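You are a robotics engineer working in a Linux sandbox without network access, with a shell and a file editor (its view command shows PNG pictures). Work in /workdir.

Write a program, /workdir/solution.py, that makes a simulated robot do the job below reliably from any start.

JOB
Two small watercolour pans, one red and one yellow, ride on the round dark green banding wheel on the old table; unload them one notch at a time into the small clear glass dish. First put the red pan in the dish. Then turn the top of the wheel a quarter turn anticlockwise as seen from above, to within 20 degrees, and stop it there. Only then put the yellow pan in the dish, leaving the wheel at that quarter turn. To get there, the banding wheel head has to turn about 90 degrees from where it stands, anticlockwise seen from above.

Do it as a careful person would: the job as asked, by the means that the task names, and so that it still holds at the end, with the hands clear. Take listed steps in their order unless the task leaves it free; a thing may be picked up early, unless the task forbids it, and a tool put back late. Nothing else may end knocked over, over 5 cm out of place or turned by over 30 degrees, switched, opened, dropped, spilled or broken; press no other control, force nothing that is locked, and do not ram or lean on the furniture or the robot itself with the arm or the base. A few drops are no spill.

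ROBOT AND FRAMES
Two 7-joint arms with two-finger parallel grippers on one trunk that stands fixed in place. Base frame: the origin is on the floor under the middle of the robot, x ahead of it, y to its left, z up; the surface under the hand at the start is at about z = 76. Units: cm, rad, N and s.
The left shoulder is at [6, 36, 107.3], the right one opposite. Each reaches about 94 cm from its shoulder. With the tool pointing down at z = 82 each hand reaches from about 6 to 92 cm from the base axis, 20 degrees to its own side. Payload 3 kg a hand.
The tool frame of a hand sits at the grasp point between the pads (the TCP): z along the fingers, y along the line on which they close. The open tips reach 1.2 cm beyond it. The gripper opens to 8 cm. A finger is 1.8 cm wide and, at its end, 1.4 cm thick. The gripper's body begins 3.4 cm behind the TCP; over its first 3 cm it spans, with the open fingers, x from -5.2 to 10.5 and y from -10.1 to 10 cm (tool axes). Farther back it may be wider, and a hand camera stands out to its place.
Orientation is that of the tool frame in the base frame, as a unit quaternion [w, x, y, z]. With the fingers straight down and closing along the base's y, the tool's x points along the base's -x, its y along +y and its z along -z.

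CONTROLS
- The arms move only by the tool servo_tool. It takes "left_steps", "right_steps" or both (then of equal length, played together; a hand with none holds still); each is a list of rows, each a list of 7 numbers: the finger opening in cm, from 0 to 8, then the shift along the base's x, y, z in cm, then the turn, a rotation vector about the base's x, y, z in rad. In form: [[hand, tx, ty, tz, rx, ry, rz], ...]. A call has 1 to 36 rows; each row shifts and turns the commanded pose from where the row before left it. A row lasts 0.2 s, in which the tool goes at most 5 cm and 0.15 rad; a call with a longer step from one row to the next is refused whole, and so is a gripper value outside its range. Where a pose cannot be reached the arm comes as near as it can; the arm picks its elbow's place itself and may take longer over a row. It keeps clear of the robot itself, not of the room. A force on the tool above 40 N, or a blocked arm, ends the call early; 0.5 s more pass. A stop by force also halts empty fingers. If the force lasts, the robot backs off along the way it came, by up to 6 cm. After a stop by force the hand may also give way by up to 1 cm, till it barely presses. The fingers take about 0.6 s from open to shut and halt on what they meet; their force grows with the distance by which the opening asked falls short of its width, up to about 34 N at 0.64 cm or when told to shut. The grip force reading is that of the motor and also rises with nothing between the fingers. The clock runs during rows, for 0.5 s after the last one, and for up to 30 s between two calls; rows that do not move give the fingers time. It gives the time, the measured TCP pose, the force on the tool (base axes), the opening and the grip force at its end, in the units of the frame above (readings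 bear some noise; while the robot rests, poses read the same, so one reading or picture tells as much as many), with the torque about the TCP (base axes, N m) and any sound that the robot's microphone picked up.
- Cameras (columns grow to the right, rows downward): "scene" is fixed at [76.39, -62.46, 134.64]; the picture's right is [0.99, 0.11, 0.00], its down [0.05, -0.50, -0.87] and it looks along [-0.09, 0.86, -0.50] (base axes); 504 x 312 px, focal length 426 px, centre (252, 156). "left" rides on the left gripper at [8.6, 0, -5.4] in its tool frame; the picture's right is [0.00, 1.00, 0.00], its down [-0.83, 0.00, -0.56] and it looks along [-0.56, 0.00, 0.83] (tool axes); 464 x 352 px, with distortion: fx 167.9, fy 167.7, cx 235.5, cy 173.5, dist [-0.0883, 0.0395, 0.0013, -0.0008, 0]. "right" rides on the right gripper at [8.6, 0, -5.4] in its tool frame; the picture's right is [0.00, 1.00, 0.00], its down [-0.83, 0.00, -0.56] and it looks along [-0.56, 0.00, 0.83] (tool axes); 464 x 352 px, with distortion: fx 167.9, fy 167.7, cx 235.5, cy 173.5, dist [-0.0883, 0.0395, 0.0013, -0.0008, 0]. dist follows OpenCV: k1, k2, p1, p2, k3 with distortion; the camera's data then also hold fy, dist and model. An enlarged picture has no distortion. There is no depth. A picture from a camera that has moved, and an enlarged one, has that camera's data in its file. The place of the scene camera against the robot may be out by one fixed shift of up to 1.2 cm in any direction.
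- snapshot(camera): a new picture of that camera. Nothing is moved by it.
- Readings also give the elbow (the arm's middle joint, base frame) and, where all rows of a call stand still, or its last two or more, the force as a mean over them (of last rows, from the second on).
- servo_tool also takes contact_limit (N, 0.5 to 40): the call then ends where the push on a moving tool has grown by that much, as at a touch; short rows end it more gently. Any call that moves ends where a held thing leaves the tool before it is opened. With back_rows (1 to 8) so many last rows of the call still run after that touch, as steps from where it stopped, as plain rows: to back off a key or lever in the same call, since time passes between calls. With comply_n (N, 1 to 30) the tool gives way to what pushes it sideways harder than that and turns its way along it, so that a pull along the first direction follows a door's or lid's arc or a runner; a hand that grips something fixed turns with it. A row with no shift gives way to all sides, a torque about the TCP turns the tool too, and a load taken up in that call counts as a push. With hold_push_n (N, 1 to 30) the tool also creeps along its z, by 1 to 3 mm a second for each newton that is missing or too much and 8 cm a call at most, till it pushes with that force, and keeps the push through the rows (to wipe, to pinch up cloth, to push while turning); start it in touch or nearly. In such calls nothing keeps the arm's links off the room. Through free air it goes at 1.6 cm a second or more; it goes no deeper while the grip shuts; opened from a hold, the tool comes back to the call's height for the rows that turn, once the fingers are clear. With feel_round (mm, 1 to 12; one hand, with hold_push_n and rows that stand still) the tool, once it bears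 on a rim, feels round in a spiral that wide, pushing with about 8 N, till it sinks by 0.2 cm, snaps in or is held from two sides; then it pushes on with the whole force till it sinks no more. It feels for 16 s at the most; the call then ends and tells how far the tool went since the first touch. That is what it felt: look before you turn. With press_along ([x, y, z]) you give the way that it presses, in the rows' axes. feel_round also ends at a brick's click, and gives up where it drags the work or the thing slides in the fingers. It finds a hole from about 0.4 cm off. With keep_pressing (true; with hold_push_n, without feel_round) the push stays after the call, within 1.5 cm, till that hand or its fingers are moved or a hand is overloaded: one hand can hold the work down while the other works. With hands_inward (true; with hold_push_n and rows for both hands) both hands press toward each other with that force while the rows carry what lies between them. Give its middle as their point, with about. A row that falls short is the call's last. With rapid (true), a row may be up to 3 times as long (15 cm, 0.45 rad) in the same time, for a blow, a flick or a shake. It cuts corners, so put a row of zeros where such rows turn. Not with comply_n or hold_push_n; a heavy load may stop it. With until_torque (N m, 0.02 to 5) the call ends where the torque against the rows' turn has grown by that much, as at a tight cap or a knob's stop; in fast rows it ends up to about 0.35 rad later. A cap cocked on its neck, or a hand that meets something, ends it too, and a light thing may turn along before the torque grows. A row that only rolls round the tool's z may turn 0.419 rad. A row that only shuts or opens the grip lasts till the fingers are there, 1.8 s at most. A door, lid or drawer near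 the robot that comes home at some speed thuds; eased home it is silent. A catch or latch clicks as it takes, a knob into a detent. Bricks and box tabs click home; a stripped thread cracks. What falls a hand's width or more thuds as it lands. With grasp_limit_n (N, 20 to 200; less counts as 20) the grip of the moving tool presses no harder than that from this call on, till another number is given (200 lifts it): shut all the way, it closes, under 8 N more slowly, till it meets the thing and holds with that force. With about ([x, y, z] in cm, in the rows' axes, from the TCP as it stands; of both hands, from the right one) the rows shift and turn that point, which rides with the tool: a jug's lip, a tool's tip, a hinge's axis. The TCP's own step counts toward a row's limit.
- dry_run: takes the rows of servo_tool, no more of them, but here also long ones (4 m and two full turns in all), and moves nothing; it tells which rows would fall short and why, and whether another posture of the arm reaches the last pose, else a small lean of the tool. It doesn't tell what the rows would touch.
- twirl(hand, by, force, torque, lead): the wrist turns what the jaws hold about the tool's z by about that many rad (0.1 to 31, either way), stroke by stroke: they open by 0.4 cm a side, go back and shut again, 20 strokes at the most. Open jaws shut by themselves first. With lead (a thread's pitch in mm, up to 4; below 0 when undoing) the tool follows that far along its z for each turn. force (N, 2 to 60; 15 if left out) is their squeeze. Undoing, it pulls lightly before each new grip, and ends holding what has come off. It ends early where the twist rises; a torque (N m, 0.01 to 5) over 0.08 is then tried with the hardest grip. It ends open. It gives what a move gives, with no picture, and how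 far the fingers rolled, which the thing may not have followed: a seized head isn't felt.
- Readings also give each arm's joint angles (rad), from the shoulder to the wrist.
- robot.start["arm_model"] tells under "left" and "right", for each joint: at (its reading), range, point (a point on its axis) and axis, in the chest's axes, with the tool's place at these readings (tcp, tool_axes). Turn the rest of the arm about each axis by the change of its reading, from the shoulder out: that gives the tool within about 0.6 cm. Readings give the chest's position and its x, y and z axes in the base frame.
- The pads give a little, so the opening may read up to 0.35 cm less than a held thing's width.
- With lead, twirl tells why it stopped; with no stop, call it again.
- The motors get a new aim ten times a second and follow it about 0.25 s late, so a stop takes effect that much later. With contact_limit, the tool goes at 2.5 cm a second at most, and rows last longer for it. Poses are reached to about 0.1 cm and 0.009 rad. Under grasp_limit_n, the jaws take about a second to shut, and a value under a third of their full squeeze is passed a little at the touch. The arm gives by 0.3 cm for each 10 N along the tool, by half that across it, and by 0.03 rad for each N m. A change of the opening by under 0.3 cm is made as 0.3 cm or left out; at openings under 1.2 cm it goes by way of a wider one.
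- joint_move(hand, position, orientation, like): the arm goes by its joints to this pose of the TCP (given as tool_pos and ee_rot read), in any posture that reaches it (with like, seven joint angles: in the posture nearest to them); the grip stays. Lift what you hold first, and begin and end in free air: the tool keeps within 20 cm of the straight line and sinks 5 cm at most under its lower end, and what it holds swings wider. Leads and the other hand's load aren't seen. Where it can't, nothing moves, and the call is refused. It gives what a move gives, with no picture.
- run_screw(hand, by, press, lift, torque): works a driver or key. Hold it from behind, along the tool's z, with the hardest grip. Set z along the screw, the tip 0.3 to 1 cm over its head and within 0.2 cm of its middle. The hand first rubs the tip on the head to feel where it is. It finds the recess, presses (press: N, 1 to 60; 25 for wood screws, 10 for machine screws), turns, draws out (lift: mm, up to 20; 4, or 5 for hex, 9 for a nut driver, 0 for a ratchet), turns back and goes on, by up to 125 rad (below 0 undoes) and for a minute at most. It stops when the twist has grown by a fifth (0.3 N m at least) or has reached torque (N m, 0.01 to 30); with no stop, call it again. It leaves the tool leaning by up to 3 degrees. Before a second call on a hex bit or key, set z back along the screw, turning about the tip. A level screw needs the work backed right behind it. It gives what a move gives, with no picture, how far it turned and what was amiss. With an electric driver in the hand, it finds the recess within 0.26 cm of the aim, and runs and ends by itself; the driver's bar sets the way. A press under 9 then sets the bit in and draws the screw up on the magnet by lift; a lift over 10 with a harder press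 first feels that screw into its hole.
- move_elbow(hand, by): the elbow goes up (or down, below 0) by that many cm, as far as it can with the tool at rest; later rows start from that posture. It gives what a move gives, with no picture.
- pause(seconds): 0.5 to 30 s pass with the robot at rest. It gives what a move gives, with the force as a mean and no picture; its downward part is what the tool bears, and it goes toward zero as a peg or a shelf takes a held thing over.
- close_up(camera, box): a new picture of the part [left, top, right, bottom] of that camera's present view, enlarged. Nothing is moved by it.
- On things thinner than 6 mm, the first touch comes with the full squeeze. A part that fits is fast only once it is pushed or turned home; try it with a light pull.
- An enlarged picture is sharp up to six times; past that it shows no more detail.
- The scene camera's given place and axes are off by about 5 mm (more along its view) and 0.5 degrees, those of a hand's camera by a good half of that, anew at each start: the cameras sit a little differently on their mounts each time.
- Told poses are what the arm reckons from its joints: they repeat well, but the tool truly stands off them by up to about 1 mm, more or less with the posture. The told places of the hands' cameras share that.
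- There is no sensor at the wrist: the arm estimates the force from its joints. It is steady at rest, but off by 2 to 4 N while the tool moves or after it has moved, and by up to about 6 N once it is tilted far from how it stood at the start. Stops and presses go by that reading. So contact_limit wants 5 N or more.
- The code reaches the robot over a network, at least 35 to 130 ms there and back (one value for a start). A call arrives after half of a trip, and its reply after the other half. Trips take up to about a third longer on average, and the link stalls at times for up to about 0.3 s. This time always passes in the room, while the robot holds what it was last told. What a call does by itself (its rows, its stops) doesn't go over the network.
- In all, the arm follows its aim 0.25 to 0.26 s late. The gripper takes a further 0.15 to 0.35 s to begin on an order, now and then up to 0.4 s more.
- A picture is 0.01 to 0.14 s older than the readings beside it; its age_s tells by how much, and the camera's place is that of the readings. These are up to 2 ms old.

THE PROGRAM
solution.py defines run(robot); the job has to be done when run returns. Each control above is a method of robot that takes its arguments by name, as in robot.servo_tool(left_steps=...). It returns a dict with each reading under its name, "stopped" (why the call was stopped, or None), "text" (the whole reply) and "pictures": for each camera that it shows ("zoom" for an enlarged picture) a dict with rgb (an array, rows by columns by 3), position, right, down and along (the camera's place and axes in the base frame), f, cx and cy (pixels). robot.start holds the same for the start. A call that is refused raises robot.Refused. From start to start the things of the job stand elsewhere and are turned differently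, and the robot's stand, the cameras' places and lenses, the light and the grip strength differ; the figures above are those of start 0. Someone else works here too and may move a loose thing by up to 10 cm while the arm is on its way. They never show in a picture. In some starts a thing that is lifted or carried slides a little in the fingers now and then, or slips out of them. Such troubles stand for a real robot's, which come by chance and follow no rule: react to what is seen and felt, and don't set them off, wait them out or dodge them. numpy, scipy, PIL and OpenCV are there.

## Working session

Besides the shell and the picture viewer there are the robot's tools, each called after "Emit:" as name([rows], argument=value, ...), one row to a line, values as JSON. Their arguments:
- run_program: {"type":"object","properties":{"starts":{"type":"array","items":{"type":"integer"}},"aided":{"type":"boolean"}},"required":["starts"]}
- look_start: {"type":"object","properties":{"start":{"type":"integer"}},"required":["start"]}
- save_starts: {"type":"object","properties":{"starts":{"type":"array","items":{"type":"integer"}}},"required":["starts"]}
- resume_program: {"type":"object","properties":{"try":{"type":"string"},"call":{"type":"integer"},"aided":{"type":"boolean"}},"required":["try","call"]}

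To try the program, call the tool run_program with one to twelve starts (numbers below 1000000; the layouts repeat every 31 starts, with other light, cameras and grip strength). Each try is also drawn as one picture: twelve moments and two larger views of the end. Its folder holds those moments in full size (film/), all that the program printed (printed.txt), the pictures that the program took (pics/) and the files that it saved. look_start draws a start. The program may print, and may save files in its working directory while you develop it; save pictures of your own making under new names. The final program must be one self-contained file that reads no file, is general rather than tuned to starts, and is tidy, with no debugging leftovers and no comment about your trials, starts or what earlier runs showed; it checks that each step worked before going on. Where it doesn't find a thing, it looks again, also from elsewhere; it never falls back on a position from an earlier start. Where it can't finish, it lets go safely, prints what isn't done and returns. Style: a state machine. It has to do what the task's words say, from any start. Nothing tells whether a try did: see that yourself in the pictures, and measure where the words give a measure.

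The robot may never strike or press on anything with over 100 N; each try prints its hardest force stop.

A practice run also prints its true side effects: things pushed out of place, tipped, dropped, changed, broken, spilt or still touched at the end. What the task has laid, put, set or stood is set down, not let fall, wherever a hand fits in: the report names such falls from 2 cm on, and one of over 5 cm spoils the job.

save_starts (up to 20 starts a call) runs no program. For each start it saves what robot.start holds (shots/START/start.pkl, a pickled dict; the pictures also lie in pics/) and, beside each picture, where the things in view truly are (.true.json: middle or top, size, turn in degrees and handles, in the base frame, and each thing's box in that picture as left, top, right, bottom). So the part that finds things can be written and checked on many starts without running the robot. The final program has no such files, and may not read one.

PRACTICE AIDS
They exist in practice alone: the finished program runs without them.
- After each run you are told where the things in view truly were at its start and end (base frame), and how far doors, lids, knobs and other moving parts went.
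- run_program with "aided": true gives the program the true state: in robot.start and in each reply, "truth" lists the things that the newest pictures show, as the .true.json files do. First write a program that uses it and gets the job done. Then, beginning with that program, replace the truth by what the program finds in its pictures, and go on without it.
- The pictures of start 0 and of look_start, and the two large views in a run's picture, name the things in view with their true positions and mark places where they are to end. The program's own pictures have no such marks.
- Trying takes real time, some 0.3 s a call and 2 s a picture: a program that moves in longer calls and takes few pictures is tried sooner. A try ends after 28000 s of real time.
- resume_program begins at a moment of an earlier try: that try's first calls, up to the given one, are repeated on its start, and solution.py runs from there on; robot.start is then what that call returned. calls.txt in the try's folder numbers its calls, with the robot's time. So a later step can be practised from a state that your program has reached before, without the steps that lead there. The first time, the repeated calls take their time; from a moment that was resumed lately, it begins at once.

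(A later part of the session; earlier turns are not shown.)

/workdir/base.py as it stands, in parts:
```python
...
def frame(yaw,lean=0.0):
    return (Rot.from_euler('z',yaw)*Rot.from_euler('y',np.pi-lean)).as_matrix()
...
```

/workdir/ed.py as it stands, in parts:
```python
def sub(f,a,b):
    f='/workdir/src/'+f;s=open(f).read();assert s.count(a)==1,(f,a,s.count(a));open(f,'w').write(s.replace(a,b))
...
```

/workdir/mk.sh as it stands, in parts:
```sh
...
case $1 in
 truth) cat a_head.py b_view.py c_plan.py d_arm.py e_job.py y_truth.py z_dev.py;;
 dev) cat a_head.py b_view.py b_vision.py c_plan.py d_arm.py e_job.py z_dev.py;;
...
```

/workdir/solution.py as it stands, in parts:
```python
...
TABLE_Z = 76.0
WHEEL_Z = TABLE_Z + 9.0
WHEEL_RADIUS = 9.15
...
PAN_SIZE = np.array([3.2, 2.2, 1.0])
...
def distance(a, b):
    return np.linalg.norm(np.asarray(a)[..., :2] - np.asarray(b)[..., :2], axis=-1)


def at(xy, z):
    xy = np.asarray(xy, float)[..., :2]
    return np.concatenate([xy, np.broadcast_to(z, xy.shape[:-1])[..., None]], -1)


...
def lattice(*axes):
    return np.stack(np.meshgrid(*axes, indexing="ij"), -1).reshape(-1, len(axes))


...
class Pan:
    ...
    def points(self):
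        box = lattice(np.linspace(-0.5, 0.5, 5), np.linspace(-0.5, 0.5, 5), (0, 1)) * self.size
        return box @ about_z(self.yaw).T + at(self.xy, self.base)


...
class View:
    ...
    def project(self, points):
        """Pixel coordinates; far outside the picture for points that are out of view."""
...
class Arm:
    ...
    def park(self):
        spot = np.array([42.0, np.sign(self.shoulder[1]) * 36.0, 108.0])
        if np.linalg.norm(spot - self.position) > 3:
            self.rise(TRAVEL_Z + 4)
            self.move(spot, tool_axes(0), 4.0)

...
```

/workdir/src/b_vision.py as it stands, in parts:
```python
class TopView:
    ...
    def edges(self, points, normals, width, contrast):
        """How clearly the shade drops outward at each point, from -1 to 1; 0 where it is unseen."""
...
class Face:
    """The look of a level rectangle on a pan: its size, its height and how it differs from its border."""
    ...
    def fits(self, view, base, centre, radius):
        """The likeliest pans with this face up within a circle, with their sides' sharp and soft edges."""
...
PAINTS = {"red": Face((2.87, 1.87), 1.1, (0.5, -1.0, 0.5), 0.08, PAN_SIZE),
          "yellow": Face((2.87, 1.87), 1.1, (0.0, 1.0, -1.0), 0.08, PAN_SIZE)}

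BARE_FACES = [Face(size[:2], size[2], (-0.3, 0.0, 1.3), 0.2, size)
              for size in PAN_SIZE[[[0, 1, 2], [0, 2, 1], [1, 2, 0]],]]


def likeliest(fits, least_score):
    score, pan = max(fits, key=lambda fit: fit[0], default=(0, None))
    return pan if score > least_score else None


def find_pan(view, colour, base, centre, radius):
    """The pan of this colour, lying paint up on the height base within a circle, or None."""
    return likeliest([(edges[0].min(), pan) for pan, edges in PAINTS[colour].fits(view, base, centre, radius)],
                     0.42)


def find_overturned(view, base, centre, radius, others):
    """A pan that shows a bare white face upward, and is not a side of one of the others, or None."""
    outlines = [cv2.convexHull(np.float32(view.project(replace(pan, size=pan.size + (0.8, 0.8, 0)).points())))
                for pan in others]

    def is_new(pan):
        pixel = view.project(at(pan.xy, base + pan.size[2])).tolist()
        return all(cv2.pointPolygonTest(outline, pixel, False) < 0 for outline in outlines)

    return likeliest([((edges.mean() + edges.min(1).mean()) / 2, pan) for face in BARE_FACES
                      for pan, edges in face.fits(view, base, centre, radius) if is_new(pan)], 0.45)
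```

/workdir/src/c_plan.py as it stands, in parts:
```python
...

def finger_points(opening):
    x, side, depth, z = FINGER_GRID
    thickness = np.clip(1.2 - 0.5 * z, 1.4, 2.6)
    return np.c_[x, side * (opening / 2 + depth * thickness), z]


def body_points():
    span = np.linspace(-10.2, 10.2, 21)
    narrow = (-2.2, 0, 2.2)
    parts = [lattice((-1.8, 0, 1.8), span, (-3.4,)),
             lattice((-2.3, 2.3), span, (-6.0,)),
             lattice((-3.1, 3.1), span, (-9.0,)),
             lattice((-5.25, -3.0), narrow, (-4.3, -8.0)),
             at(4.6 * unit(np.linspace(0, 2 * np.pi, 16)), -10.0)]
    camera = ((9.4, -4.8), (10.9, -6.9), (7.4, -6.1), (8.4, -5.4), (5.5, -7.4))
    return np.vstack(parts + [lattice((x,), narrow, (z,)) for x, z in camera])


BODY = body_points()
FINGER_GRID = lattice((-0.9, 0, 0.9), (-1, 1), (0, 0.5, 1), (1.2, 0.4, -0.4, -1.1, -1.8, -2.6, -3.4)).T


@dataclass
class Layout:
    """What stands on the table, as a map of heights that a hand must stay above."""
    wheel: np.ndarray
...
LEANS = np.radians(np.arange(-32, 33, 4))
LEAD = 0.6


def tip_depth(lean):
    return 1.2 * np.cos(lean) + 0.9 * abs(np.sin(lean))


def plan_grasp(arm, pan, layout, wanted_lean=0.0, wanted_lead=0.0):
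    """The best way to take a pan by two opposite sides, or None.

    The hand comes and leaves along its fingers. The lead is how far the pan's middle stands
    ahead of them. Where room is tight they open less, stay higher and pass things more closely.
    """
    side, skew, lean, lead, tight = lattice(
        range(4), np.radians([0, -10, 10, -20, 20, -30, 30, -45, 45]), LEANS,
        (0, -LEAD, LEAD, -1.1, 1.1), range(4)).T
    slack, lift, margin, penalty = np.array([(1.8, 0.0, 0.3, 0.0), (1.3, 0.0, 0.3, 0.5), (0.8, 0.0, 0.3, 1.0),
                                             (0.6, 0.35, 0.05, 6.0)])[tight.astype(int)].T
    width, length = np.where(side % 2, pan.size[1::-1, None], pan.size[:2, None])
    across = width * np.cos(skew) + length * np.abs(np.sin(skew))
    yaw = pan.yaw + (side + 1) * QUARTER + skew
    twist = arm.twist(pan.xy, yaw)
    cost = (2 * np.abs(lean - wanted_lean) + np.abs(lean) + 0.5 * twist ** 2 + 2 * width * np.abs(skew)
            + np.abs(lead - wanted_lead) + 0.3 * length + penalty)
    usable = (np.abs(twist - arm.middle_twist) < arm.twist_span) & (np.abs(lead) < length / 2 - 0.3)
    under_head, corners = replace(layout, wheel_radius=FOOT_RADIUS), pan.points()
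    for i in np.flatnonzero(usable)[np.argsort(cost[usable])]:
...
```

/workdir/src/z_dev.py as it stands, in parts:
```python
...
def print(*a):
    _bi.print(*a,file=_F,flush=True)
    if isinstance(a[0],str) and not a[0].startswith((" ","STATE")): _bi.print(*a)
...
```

```bash
cd /workdir && cat src/e_job.py; cat src/z_dev.py
```

```text
# ---------------------------------------------------------------- the job

class Job:
    """A state machine: each state is a method that returns the name of the next one."""

    MOST_VISITS = 14
    FAIR_FLAW = 1.8
    LOOKOUTS = ((52.0, 22.0, 0.0), (50.0, 26.0, 0.5), (56.0, 16.0, -0.2), (45.0, 18.0, 0.25))

    def __init__(self, robot):
        self.robot = robot
        self.left, self.right = Arm(robot, "left"), Arm(robot, "right")
        self.arm = self.left
        self.visits = Counter()
        self.wheel = self.dish = None
        self.colour = "red"         # the pan that is being moved
        self.pan = None             # where it lies
        self.last_seen = None       # where to look for it first
        self.hold = None            # how it sits in the fingers
        self.riders = dict.fromkeys(PAINTS)     # the pans on the wheel
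        self.delivered = {}         # the pans in the dish
        self.marker = None          # the yellow pan, by which the wheel's turn is measured
        self.turned = 0.0           # how far the wheel has turned
        self.aim = QUARTER          # and how far it is to turn
        self.doubted = None         # a place that a look from close by failed to confirm
        self.decoys = []            # what looked like a pan but was none
        self.trouble = ""

    def run(self):
        state = "survey"
        while state != "done":
            self.visits[state, self.colour] += 1
            if self.visits[state, self.colour] > self.MOST_VISITS:
                state = self.fail(f"too many attempts to {state}")
            try:
                state = getattr(self, state)()
            except self.robot.Refused as refusal:
                state = "report" if state == "give_up" else self.fail(f"a call was refused ({refusal})")

    # ---- helpers

    def fail(self, trouble):
        self.trouble = trouble
        return "give_up"

    def other_arm(self):
        return self.right if self.arm is self.left else self.left

    def use(self, arm):
        self.arm = arm
        self.other_arm().park()

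    def layout(self):
        pans = [pan for group in (self.riders, self.delivered)
                for colour, pan in group.items() if colour != self.colour]
        return Layout(self.wheel, self.dish, tuple(pans))

    def turn_is_due(self):
        return self.colour == "yellow" and abs(self.turned - QUARTER) > np.radians(15)

    def holding(self):
        return self.arm.width > 0.6

    def lost(self):
        """The pan has left the fingers: it is to be looked for below the hand."""
        print(f"The {self.colour} pan slipped out of the fingers.")
        self.hold, self.last_seen = None, self.arm.position[:2]
        self.arm.rise(TRAVEL_Z)
        self.arm.opening = 7.0
        return "locate"

    def doubts(self, xy):
        """Whether to look again from above; no if that has shown the thing at this very place."""
        again = self.doubted is None or distance(self.doubted, xy) > 0.4
        self.doubted = xy
        return again

    def inspect_wheel(self, driven=0.0):
        """Find the pans on the wheel, from other sides too if one is missing, and count its turn."""
        self.use(self.left)
        self.arm.opening = 7.0
        expected, self.riders = set(self.riders), {}
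        for aside in (0.0, 0.6, -0.6):
            view = self.arm.look_down(at(self.wheel, WHEEL_Z), WHEEL_RADIUS + 3, aside=aside)
            seen = WHEEL.fit(view, self.wheel, 3.0)
            if seen is not None and distance(seen, self.wheel) > 0.4:
                self.wheel = seen[:2]
            for colour in PAINTS.keys() - self.delivered.keys() - self.riders.keys():
                pan = find_pan(view, colour, WHEEL_Z, self.wheel, WHEEL_RADIUS)
                if pan is not None:
                    self.riders[colour] = pan
            if expected <= self.riders.keys():
                break
        self.turned += self.measure_turn(self.riders.get("yellow"), driven)
        self.marker = self.riders.get("yellow")
        return view

    def measure_turn(self, marker, driven):
        """The marker's turn if it has ridden rigidly on the wheel, else about the turn driven."""
        if marker is None or self.marker is None:
            return driven
        surplus = wrap(marker.yaw - self.marker.yaw - driven, np.pi)
        if distance(self.marker.turned_about(self.wheel, driven + surplus).xy, marker.xy) < 0.6:
            return driven + surplus
        return driven + surplus / 2 if driven and abs(surplus) < np.radians(25) else driven

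    def find_dish(self, view, half):
        """Update the dish's place, and that of the pans in it, from a view; False if it is not there."""
        seen = DISH.fit(view, self.dish, half)
        if seen is None:
            return False
        shift, self.dish = seen[:2] - self.dish, seen[:2]
        for colour, pan in self.delivered.items():
            self.delivered[colour] = (find_pan(view, colour, DISH_FLOOR_Z, self.dish, DISH_RADIUS - 1)
                                      or replace(pan, xy=pan.xy + shift))
        return True

    def seek_dish(self):
        """Look over the table for a dish that is no longer where it was."""
        return any(self.find_dish(self.arm.look_down(at(self.dish, DISH_RIM_Z), 18.0, 17.0, aside), 13.0)
                   for aside in (0.0, 0.5, -0.5))

    def spot(self, view, base, centre, radius):
        """The pan that is being moved, whichever way up, on one level of a view."""
        return (find_pan(view, self.colour, base, centre, radius)
                or find_overturned(view, base, centre, radius, [*self.layout().pans, *self.decoys]))

    def behind_wheel(self, view, xy):
        """Whether the wheel's head stands between a camera and a place on the table."""
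        eye = view.position
        return distance(eye + (at(xy, 0) - eye) * (eye[2] - WHEEL_Z) / (eye[2] - TABLE_Z), self.wheel) < WHEEL_RADIUS

    def spot_on_wheel(self):
        view = self.inspect_wheel()
        self.pan = self.riders.get(self.colour) or self.spot(view, WHEEL_Z, self.wheel, WHEEL_RADIUS)
        return self.pan is not None

    def plan_transfer(self, arm, pan):
        """The grasp and the release for one arm, the grasp leaning as the release will."""
        layout = self.layout()
        lead = -LEAD if self.delivered else LEAD
        grasp = release = None
        for _ in range(2):
            grasp = plan_grasp(arm, pan, layout, release.lean if release else 0.0, lead)
            if grasp is None:
                return None, None
            release = plan_dish_release(arm, hold_of(pan, grasp, grasp.width), layout)
            if release is None or abs(release.lean - grasp.lean) < 0.1:
                break
        return grasp, release

    def table_spots(self):
        """Clear places on the table that both arms reach, the handiest first."""
        spots = self.wheel + lattice(np.arange(-22, -9, 1.0), np.arange(-20, 1, 1.0))
        spots = spots[(distance(spots, self.wheel) > WHEEL_RADIUS + 9)
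                      & (distance(spots, self.dish) > DISH_RADIUS + 7)]
        return spots[np.argsort(distance(spots, (self.wheel[0] - 18, 0.0)))]

    def better_taken_afresh(self, release):
        """Whether a new grasp from the table, by either arm, would set the pan down clearly better."""
        flaw = np.inf if release is None else release.flaw
        if flaw <= self.FAIR_FLAW or (release is not None and self.visits["pass_on", self.colour]):
            return False
        rivals = (self.plan_transfer(arm, Pan(xy, self.arm.bearing(xy), TABLE_Z))[1]
                  for xy in self.table_spots()[:1] for arm in (self.right, self.left))
        return any(rival is not None and rival.flaw < flaw - 0.8 for rival in rivals)

    def withdraw(self, grasp):
        """Go back along the fingers, all the way even if the pan leaves them, and then up."""
        if not self.arm.move(grasp.hover, pace=0.7):
            self.arm.move(grasp.hover, pace=0.7, contact_limit=TOUCH_N)
        self.arm.rise(TRAVEL_Z)

    def let_go(self):
        self.arm.grip(self.arm.width + 0.6)
        self.hold, self.last_seen = None, self.arm.position[:2]
        self.arm.move(self.arm.position + (0, 0, 3.0), pace=0.75)
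        self.arm.rise(TRAVEL_Z)

    def lay_on_table(self):
        """Set the held pan down on the table; False if it could not be."""
        arm, spots = self.arm, self.table_spots()
        release = plan_release(arm, self.hold, self.layout(), spots, TABLE_Z,
                               lambda near, yaw: 0.1 * distance(near, spots[0])) if len(spots) else None
        if release is None:
            return False
        arm.travel(release.position + (0, 0, 3.0), release.axes, 2.0)
        if self.holding():
            arm.lower(release.position, release.axes)
        if not self.holding() or arm.position[2] > release.position[2] + 1.0:
            return False
        self.let_go()
        return True

    # ---- states

    def survey(self):
        """Find the wheel and the dish roughly; on a later visit, from other places."""
        attempt = self.visits["survey", self.colour] - 1
        if attempt > len(self.LOOKOUTS):
            return self.fail("the wheel or the dish was not found")
        pictures = self.robot.start["pictures"]
        if attempt:
            x, y, yaw = self.LOOKOUTS[attempt - 1]
            for arm, side in ((self.left, 1), (self.right, -1)):
                arm.park()
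            for arm, side in ((self.left, 1), (self.right, -1)):
                arm.move((x, side * y, 108.0), tool_axes(-side * yaw, 0.2))
            pictures = {name: self.robot.snapshot(camera=name)["pictures"][name] for name in pictures}
        views = [View(picture) for picture in pictures.values()]
        self.wheel, wheel_lead = WHEEL.search(views, *WORKSPACE)
        self.dish, dish_lead = DISH.search(views, *WORKSPACE)
        return "calibrate" if min(wheel_lead, dish_lead) > 0.25 else "survey"

    def calibrate(self):
        """Look closely at the dish with the right hand and at the wheel with the left."""
        self.use(self.right)
        dish = self.right.calibrate(DISH, self.dish)
        if dish is None:
            return "survey"
        self.use(self.left)
        wheel = self.left.calibrate(WHEEL, self.wheel)
        if wheel is None:
            return "survey"
        self.dish, self.wheel, self.last_seen = dish, wheel, wheel
        return "locate"

    def locate(self):
        """Find the pan that is to be moved on the wheel, if it was last seen there."""
        near_wheel = distance(self.last_seen, self.wheel) < WHEEL_RADIUS + 6
        return "grasp" if near_wheel and self.spot_on_wheel() else "search"

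    def search(self):
        """Look over the table and the wheel, outward from where the pan was last seen."""
        around = self.wheel + lattice((-19, -7), (-27, -14, 0, 13))
        for aside in (0.0, 0.6):
            for place in [self.last_seen, *around[np.argsort(distance(around, self.last_seen))]]:
                view = self.arm.look_down(at(place, TABLE_Z), 13.0, 18.0, aside)
                dish_seen = distance(place, self.dish) < 16 and self.find_dish(view, 3.0)
                self.pan = self.spot(view, TABLE_Z, place, 14.0)
                if self.pan is None or self.behind_wheel(view, self.pan.xy):
                    continue
                if not dish_seen and not self.seek_dish():
                    return self.fail("the dish was not found")
                self.last_seen = self.pan.xy
                return "confirm" if distance(self.pan.xy, self.dish) < DISH_RADIUS - 1.5 else "grasp"
            if self.spot_on_wheel():
                return "grasp"
        return self.fail(f"the {self.colour} pan was not found")

    def grasp(self):
        """Take the pan, after a last look from just above it."""
        pan = self.pan
        plans = [(arm, *self.plan_transfer(arm, pan)) for arm in (self.left, self.right)]
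        plans = [(grasp.cost + (min(release.cost, 8) if release else 8), arm, grasp)
                 for arm, grasp, release in plans if grasp is not None]
        if not plans:
            return "fetch"
        _, arm, grasp = min(plans, key=lambda plan: plan[0])
        self.use(arm)
        self.last_seen = pan.xy
        arm.opening = grasp.opening
        arm.travel(grasp.hover, grasp.axes)
        if not arm.stands_at(grasp.hover, grasp.axes):
            arm.trust_less()
            return "locate"
        seen = self.spot(arm.close_up(at(pan.xy, pan.base), 5.0), pan.base, pan.xy, 2.0)
        if (seen is None or distance(seen.xy, pan.xy) > 0.7) and self.doubts(pan.xy):
            return "locate"
        arm.lower(grasp.position, grasp.axes)
        if arm.position[2] < grasp.position[2] + 0.25:
            arm.grip(0.0)
        if not grasp.width - 0.5 < arm.width < grasp.across + 0.4:
            if seen is None and not self.holding():
                self.decoys.append(pan)
            arm.grip(grasp.opening)
            self.withdraw(grasp)
            return "locate"
        self.hold = hold_of(pan, grasp, arm.width + 0.1)
        self.riders.pop(self.colour, None)
        self.marker = self.riders.get("yellow")
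        self.withdraw(grasp)
        return "carry" if self.holding() else self.lost()

    def fetch(self):
        """Aim the wheel at the least turn that brings a pan on its far side within reach."""
        if self.pan.base == WHEEL_Z:
            for angle in np.radians(sorted(range(-180, 181, 6), key=abs)[3:]):
                if self.colour == "red" and self.turned + angle > np.radians(55):
                    continue
                brought = [self.pan.turned_about(self.wheel, angle + error) for error in (-0.05, 0.05)]
                if all(plan_grasp(self.left, pan, Layout(self.wheel)) for pan in brought):
                    self.aim = self.turned + angle
                    return "turn"
        return self.fail(f"the {self.colour} pan is out of reach")

    def carry(self):
        """Bring the pan over the dish, and see where the dish stands now."""
        arm = self.arm
        release = plan_dish_release(arm, self.hold, self.layout())
        if self.turn_is_due() or self.better_taken_afresh(release):
            return "pass_on"
        if release is None:
            return self.fail("the dish is out of reach")
        arm.travel(at(release.position, TRAVEL_Z), release.axes, 2.0)
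        if not self.holding():
            return self.lost()
        expected = self.dish
        found = self.find_dish(arm.close_up(at(self.dish, DISH_RIM_Z - 1), DISH_RADIUS + 4), 3.0)
        if not found and not self.seek_dish():
            return self.fail("the dish was not found") if self.holding() else self.lost()
        if not self.holding():
            return self.lost()
        return "place" if distance(expected, self.dish) < 1.5 else "carry"

    def place(self):
        """Come down to the rim, see that the dish is still there, and set the pan down in it."""
        arm = self.arm
        release = plan_dish_release(arm, self.hold, self.layout())
        if release is None:
            return "carry"
        arm.move(at(release.position, TRAVEL_Z), release.axes, 1.5)
        if self.holding():
            arm.move(at(release.position, max(DISH_RIM_Z + 3, release.position[2] + 2)), release.axes, 1.0)
        if not self.holding():
            return self.lost()
        seen = DISH.fit(arm.close_up(at(self.dish, DISH_RIM_Z - 1), DISH_RADIUS + 3), self.dish, 2.0)
        if (seen is None or distance(seen, self.dish) > 1.0) and self.doubts(self.dish):
            arm.rise(TRAVEL_Z)
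            return "carry" if self.holding() else self.lost()
        arm.lower(release.position, release.axes)
        if not self.holding():
            return self.lost()
        if arm.position[2] > release.position[2] + 0.9:
            arm.rise(TRAVEL_Z)
            return "carry" if self.holding() else self.lost()
        self.let_go()
        return "confirm"

    def pass_on(self):
        """Leave the pan on the table, for a better grasp or till the wheel stands right again."""
        if self.lay_on_table():
            self.aim = QUARTER
            return "turn" if self.turn_is_due() else "locate"
        return self.fail("there is no room to pass the pan on") if self.holding() else self.lost()

    def confirm(self):
        """See that the pan lies in the dish."""
        self.arm.opening = 7.0
        for aside in (0.0, 0.6, -0.6):
            view = self.arm.look_down(at(self.dish, DISH_RIM_Z - 1), DISH_RADIUS + 4, 12.0, aside)
            if not self.find_dish(view, 3.0):
                return "confirm" if self.seek_dish() else self.fail("the dish was not found")
            inside = (self.dish, DISH_RADIUS - 1)
            pan = self.spot(view, DISH_FLOOR_Z, *inside) or self.spot(view, DISH_FLOOR_Z + 0.8, *inside)
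            if pan is not None:
                break
        else:
            self.decoys.append(self.pan)
            return "search"
        self.delivered[self.colour] = pan
        if self.colour == "yellow":
            return "finish"
        self.colour, self.last_seen, self.aim = "yellow", self.wheel, QUARTER
        self.inspect_wheel()
        return "turn"

    def turn(self):
        """Press the shut fingers on the wheel and ride round with it, till it stands as aimed."""
        missing = self.aim - self.turned
        if abs(missing) < np.radians(6):
            self.pan = self.riders.get(self.colour)
            return "grasp" if self.pan is not None else "locate"
        arm = self.left
        self.use(arm)
        for share in (1.0, 0.5, 0.25):
            angle = share * float(np.clip(missing, -1.1 * QUARTER, 1.1 * QUARTER))
            press = plan_turn(arm, Layout(self.wheel, None, tuple(self.riders.values())), angle)
            if press is not None:
                break
        else:
            return self.fail("there is no free place on the wheel to turn it by")
        arm.opening = 0.0
        arm.travel(press.position + (0, 0, 2.5), press.axes)
        view = arm.close_up(at(press.position, WHEEL_Z), 6.0)
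        near = [find_pan(view, colour, WHEEL_Z, press.position[:2], 5.0) for colour in self.riders]
        driven = 0.0
        if all(seen is None or distance(seen.xy, known.xy) < 1.5
               for seen, known in zip(near, self.riders.values())):
            arm.move(press.position - (0, 0, 0.8), press.axes, 0.3, contact_limit=TOUCH_N)
            if abs(arm.position[2] - press.position[2]) < 0.35:
                driven = self.ride(angle)
            arm.move(arm.position + (0, 0, 3.5), pace=0.7)
        self.inspect_wheel(driven)
        return "turn"

    def ride(self, angle):
        """Carry the wheel round under the fingertips; returns the angle that the hand went."""
        arm, before = self.arm, self.arm.axes
        push = dict(hold_push_n=8.0, press_along=[0, 0, -1])
        arm.servo([STILL] * 4, **push)
        stages = np.linspace(0, angle, max(3, int(abs(angle) / 0.075)))
        spoke = at(arm.position[:2] - self.wheel, 0.0)
        path = np.array([about_z(stage) @ spoke for stage in stages])
        arm.servo([(step, (0, 0, stages[1])) for step in np.diff(path, axis=0)] + [STILL] * 2, **push)
        return Rotation.from_matrix(arm.axes @ before.T).as_rotvec()[2]

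    def finish(self):
        self.arm.park()
        print(f"Both pans are in the dish; the wheel is turned by {np.degrees(self.turned):.0f} degrees.")
        return "done"

    def give_up(self):
        """Set down what is held and take the hands away."""
        if self.hold is not None and self.holding() and not self.lay_on_table():
            self.arm.move(at(self.arm.position, TABLE_Z + 1), pace=0.5, contact_limit=TOUCH_N)
            self.let_go()
        self.arm.park()
        return "report"

    def report(self):
        steps = {"put the red pan in the dish": "red" in self.delivered,
                 "turn the wheel a quarter turn": abs(self.turned - QUARTER) < np.radians(20),
                 "put the yellow pan in the dish": "yellow" in self.delivered}
        print(f"Stopped because {self.trouble}. Not done: "
              + "; ".join(step for step, done in steps.items() if not done) + ".")
        return "done"


def run(robot):
    Job(robot).run()


# ---- development only
import pickle as _pk, builtins as _bi
_F=open("log.txt","w")
def print(*a):
    _bi.print(*a,file=_F,flush=True)
    if isinstance(a[0],str) and not a[0].startswith((" ","STATE")): _bi.print(*a)
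_DROP=None;_SEED=2;_HOOK=True
_LOG=[];_TR={}
def _short(T): return [(t['name'][-4:].strip(),t['centre'],t.get('yaw',t.get('now')),t.get('tilt')) for t in T if any(k in t['name'] for k in('colour pan','glass dish','head'))]
class _Spy:
    def __init__(s,robot):
        s._r=robot;s.start=robot.start;s.Refused=robot.Refused;s.last=robot.start;s.state='start'
        s._note(robot.start)
    def _note(s,r):
        for c,p in r.get('pictures',{}).items():
            p['truth']=r.get('truth');p['state']=s.state;p['cam']=c
            p['tool']={k:s.last[k] for k in s.last if k.endswith(('tool_pos','ee_rot','width'))};p['time']=s.last['time']
            _LOG.append(p)
        if r.get('pictures'): print('  PIC',len(_LOG)-1,_short(r['truth']) if r.get('truth') else '')
    def _fault(s,f,k):
        h='left' if 'left_steps' in k else 'right';rows=k[h+'_steps']
        if _DROP and s.state=='carry' and s.job.colour not in s.dropped and len(rows)>6:
            s.dropped.add(s.job.colour);n=max(1,int(len(rows)*s.rng.uniform(*_DROP)))
            w=s.last[h+'_width']+1.0
            f(**{h+'_steps':rows[:n]+[[w]+r[1:] for r in rows[n:n+3]]+[[w,0,0,0,0,0,0]]*2})
            r=f(**{h+'_steps':[[0,0,0,0,0,0,0]]});r['stopped']='injected drop';return r
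        return f(**k)
    def __getattr__(s,n):
        f=getattr(s._r,n)
        def g(**k):
            r=s._fault(f,k) if n=='servo_tool' else f(**k)
            if 'time' in r: s.last=r
            if n=='servo_tool':
                h='left' if 'left_steps' in k else 'right'
                print('  mv',h[0],r['time'],r[h+'_tool_pos'],'w',r[h+'_width'],'F',r[h+'_force'],(r['stopped'] or '')[:110],[(a,b) for a,b in r.items() if 'sound' in a or 'heard' in a or 'short' in a] or '')
            s._note(r);return r
        return g
_run=run
def run(robot):
    spy=_Spy(robot);job=Job(spy);spy.job=job;spy.dropped=set();spy.rng=np.random.default_rng(int(abs(robot.start['left_tool_pos'][0])*100)+_SEED)
    for n in ('survey','locate','search','grasp','calibrate','place','fetch','carry','pass_on','confirm','turn','finish','give_up','drag','pull_out','recheck'):
        if hasattr(job,n):
            def w(f=getattr(job,n),n=n):
                spy.state=n;print('STATE',n,job.colour,'turned',round(np.degrees(job.turned),1),'wheel',None if job.wheel is None else np.round(job.wheel,2),'dish',None if job.dish is None else np.round(job.dish,2),'pan',job.pan and (np.round(job.pan.xy,2),round(np.degrees(job.pan.yaw)),job.pan.base,job.pan.size.tolist()));return f()
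            setattr(job,n,w)
    if _HOOK: _hooks(job)
    try: job.run()
    finally: _pk.dump(_LOG,open('views.pkl','wb'))

def _hooks(job):
    key=tuple(np.round(job.robot.start['left_tool_pos'],2))
    mode=_MODES.get(key);print('  HOOK',mode)
    def wrap_(n,fn):
        f=getattr(job,n);setattr(job,n,lambda:fn(f))
    if mode in('fetch_red','fetch_yellow'):
        def g(f):
            if job.colour==mode[6:] and job.visits['grasp',job.colour]==1: return 'fetch'
            return f()
        wrap_('grasp',g)
        def h(f):
            real=[a.length for a in(job.left,job.right)]
            while plan_grasp(job.left,job.pan,Layout(job.wheel)): job.left.length-=0.5
            job.left.length-=1.5
            r=f();job.left.length=real[0];print('  AIM',np.degrees(job.aim));return r
        wrap_('fetch',h)
    if mode=='survey':
        def g(f):
            r=f();print('  FOUND',r,job.wheel,job.dish);return r if job.visits['survey','red']>4 else 'survey'
        wrap_('survey',g)
    if mode=='dish':
        def g(f):
            if job.visits['carry',job.colour]==1:
                d=np.array([-4.,-8.] if job.colour=='red' else [-8.,4.]);job.dish=job.dish+d
                job.delivered={c:replace(p,xy=p.xy+d) for c,p in job.delivered.items()}
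            return f()
        wrap_('carry',g)
    if mode=='give_up':
        wrap_('place',lambda f:job.fail('test'))
_MODES={(48.76, 28.95, 103.83): 'fetch_red', (52.29, 31.29, 107.67): 'fetch_yellow', (46.64, 26.26, 108.48): 'survey', (56.12, 34.3, 108.38): 'dish', (58.05, 38.99, 104.09): 'give_up'}
```

```bash
cd /workdir && cat ed.py && grep -n FOUND -A1 runs/017_start17/log.txt 2>/dev/null | head -20; ls; ls runs 2>/dev/null | tail -8; awk 'length>110{print FILENAME":"FNR": "length}' src/[a-e]*.py; python3 -m pyflakes --version 2>/dev/null
```

```text
def sub(f,a,b):
    f='/workdir/src/'+f;s=open(f).read();assert s.count(a)==1,(f,a,s.count(a));open(f,'w').write(s.replace(a,b))
def between(f,a,b,new):
    f='/workdir/src/'+f;s=open(f).read();assert s.count(a)==1,(a,s.count(a));i=s.index(a);j=s.index(b,i) if b else len(s);open(f,'w').write(s[:i]+new+s[j:])
4:  FOUND calibrate [87.  12.8] [ 71.  -10.4]
5-STATE survey red turned 0.0 wheel [87.  12.8] dish [ 71.  -10.4] pan None
--
13:  FOUND calibrate [87.  12.8] [ 71.  -10.4]
14-STATE survey red turned 0.0 wheel [87.  12.8] dish [ 71.  -10.4] pan None
--
22:  FOUND calibrate [87.  12.8] [ 71.  -10.4]
23-STATE survey red turned 0.0 wheel [87.  12.8] dish [ 71.  -10.4] pan None
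--
31:  FOUND calibrate [87.  12.8] [71.  -9.6]
32-STATE survey red turned 0.0 wheel [87.  12.8] dish [71.  -9.6] pan None
--
40:  FOUND calibrate [87.  12.8] [ 71.  -10.4]
41-STATE calibrate red turned 0.0 wheel [87.  12.8] dish [ 71.  -10.4] pan None
__pycache__
base.py
ed.py
exp1.py
exp2.py
exp3.py
inhand.py
mk.sh
mont.py
mont2.py
mv.py
pics
prof.py
rect.py
runs
shots
solution.py
src
src_v1
start0
summ.py
t_bare.py
t_bare2.py
t_coarse.py
t_cover.py
t_fine.py
t_neg.py
t_pan.py
t_pan2.py
t_pan3.py
tab.py
tab2.py
test_plan.py
v
vdata.py
016_start22
016_start30
016_start8
017_start10
017_start17
017_start23
017_start26
017_start7
src/b_vision.py:143: 111
src/e_job.py:133: 117
```

```bash
cd /workdir && python3 - <<'E'
from ed import *
sub('b_vision.py','''    return likeliest([(edges[0].min(), pan) for pan, edges in PAINTS[colour].fits(view, base, centre, radius)],
                     0.42)
''','''    fits = PAINTS[colour].fits(view, base, centre, radius)
    return likeliest([(edges[0].min(), pan) for pan, edges in fits], 0.42)
''')
sub('e_job.py','''        return distance(eye + (at(xy, 0) - eye) * (eye[2] - WHEEL_Z) / (eye[2] - TABLE_Z), self.wheel) < WHEEL_RADIUS
''','''        crossing = eye + (at(xy, TABLE_Z) - eye) * (eye[2] - WHEEL_Z) / (eye[2] - TABLE_Z)
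        return distance(crossing, self.wheel) < WHEEL_RADIUS
''')
sub('b_vision.py','''BARE_FACES = [Face(size[:2], size[2], (-0.3, 0.0, 1.3), 0.2, size)
              for size in PAN_SIZE[[[0, 1, 2], [0, 2, 1], [1, 2, 0]],]]
''','''BARE_FACES = [Face(size[:2], size[2], (-0.3, 0.0, 1.3), 0.2, size)
              for size in PAN_SIZE[np.array([(0, 1, 2), (0, 2, 1), (1, 2, 0)])]]
''')
sub('b_vision.py','''    outlines = [cv2.convexHull(np.float32(view.project(replace(pan, size=pan.size + (0.8, 0.8, 0)).points())))
                for pan in others]
''','''    widened = [replace(pan, size=pan.size + (0.8, 0.8, 0)) for pan in others]
    outlines = [cv2.convexHull(np.float32(view.project(pan.points()))) for pan in widened]
''')
sub('c_plan.py','''def finger_points(opening):
    x, side''','''FINGER_GRID = lattice((-0.9, 0, 0.9), (-1, 1), (0, 0.5, 1), (1.2, 0.4, -0.4, -1.1, -1.8, -2.6, -3.4)).T


def finger_points(opening):
    """The outline of both fingers in the tool frame."""
    x, side''')
sub('c_plan.py','''def body_points():
''','''def body_points():
    """The outline of the gripper's body and its camera in the tool frame."""
''')
sub('c_plan.py','''BODY = body_points()
FINGER_GRID = lattice((-0.9, 0, 0.9), (-1, 1), (0, 0.5, 1), (1.2, 0.4, -0.4, -1.1, -1.8, -2.6, -3.4)).T
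''','''BODY = body_points()
''')
sub('c_plan.py','''    slack, lift, margin, penalty = np.array([(1.8, 0.0, 0.3, 0.0), (1.3, 0.0, 0.3, 0.5), (0.8, 0.0, 0.3, 1.0),
                                             (0.6, 0.35, 0.05, 6.0)])[tight.astype(int)].T
''','''    slack, lift, margin, penalty = TIGHTNESS[tight.astype(int)].T
''')
sub('c_plan.py','''LEAD = 0.6
''','''LEAD = 0.6
TIGHTNESS = np.array([(1.8, 0.0, 0.3, 0.0),     # spare opening, lift, clearance, cost
                      (1.3, 0.0, 0.3, 0.5),
                      (0.8, 0.0, 0.3, 1.0),
                      (0.6, 0.35, 0.05, 6.0)])
''')
sub('c_plan.py','''(0, -LEAD, LEAD, -1.1, 1.1), range(4)).T''','''(0, -LEAD, LEAD, -1.1, 1.1), range(len(TIGHTNESS))).T''')
sub('e_job.py','''            for arm, side in ((self.left, 1), (self.right, -1)):
                arm.park()
''','''            self.left.park()
            self.right.park()
''')
sub('z_dev.py','_HOOK=True','_HOOK=False')
E
./mk.sh final && wc -l solution.py && grep -n -i -E "open\(|pickle|truth|start ?[0-9]|trial run|debug" solution.py; awk 'length>110{print FILENAME":"FNR": "length}' solution.py
python3 - <<'E'
import ast,re,collections
s=open('/workdir/solution.py').read()
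t=ast.parse(s)
names=collections.Counter(re.findall(r'[A-Za-z_][A-Za-z_0-9]*',s))
for n in ast.walk(t):
    if isinstance(n,(ast.FunctionDef,ast.ClassDef)) and names[n.name]<2: print('unused',n.name)
    if isinstance(n,ast.Name) and isinstance(n.ctx,ast.Store) and names[n.id]<2: print('unused',n.id)
    if isinstance(n,ast.Attribute) and isinstance(n.ctx,ast.Store) and names[n.attr]<2: print('unused',n.attr)
E
```

```text
1103 solution.py
```

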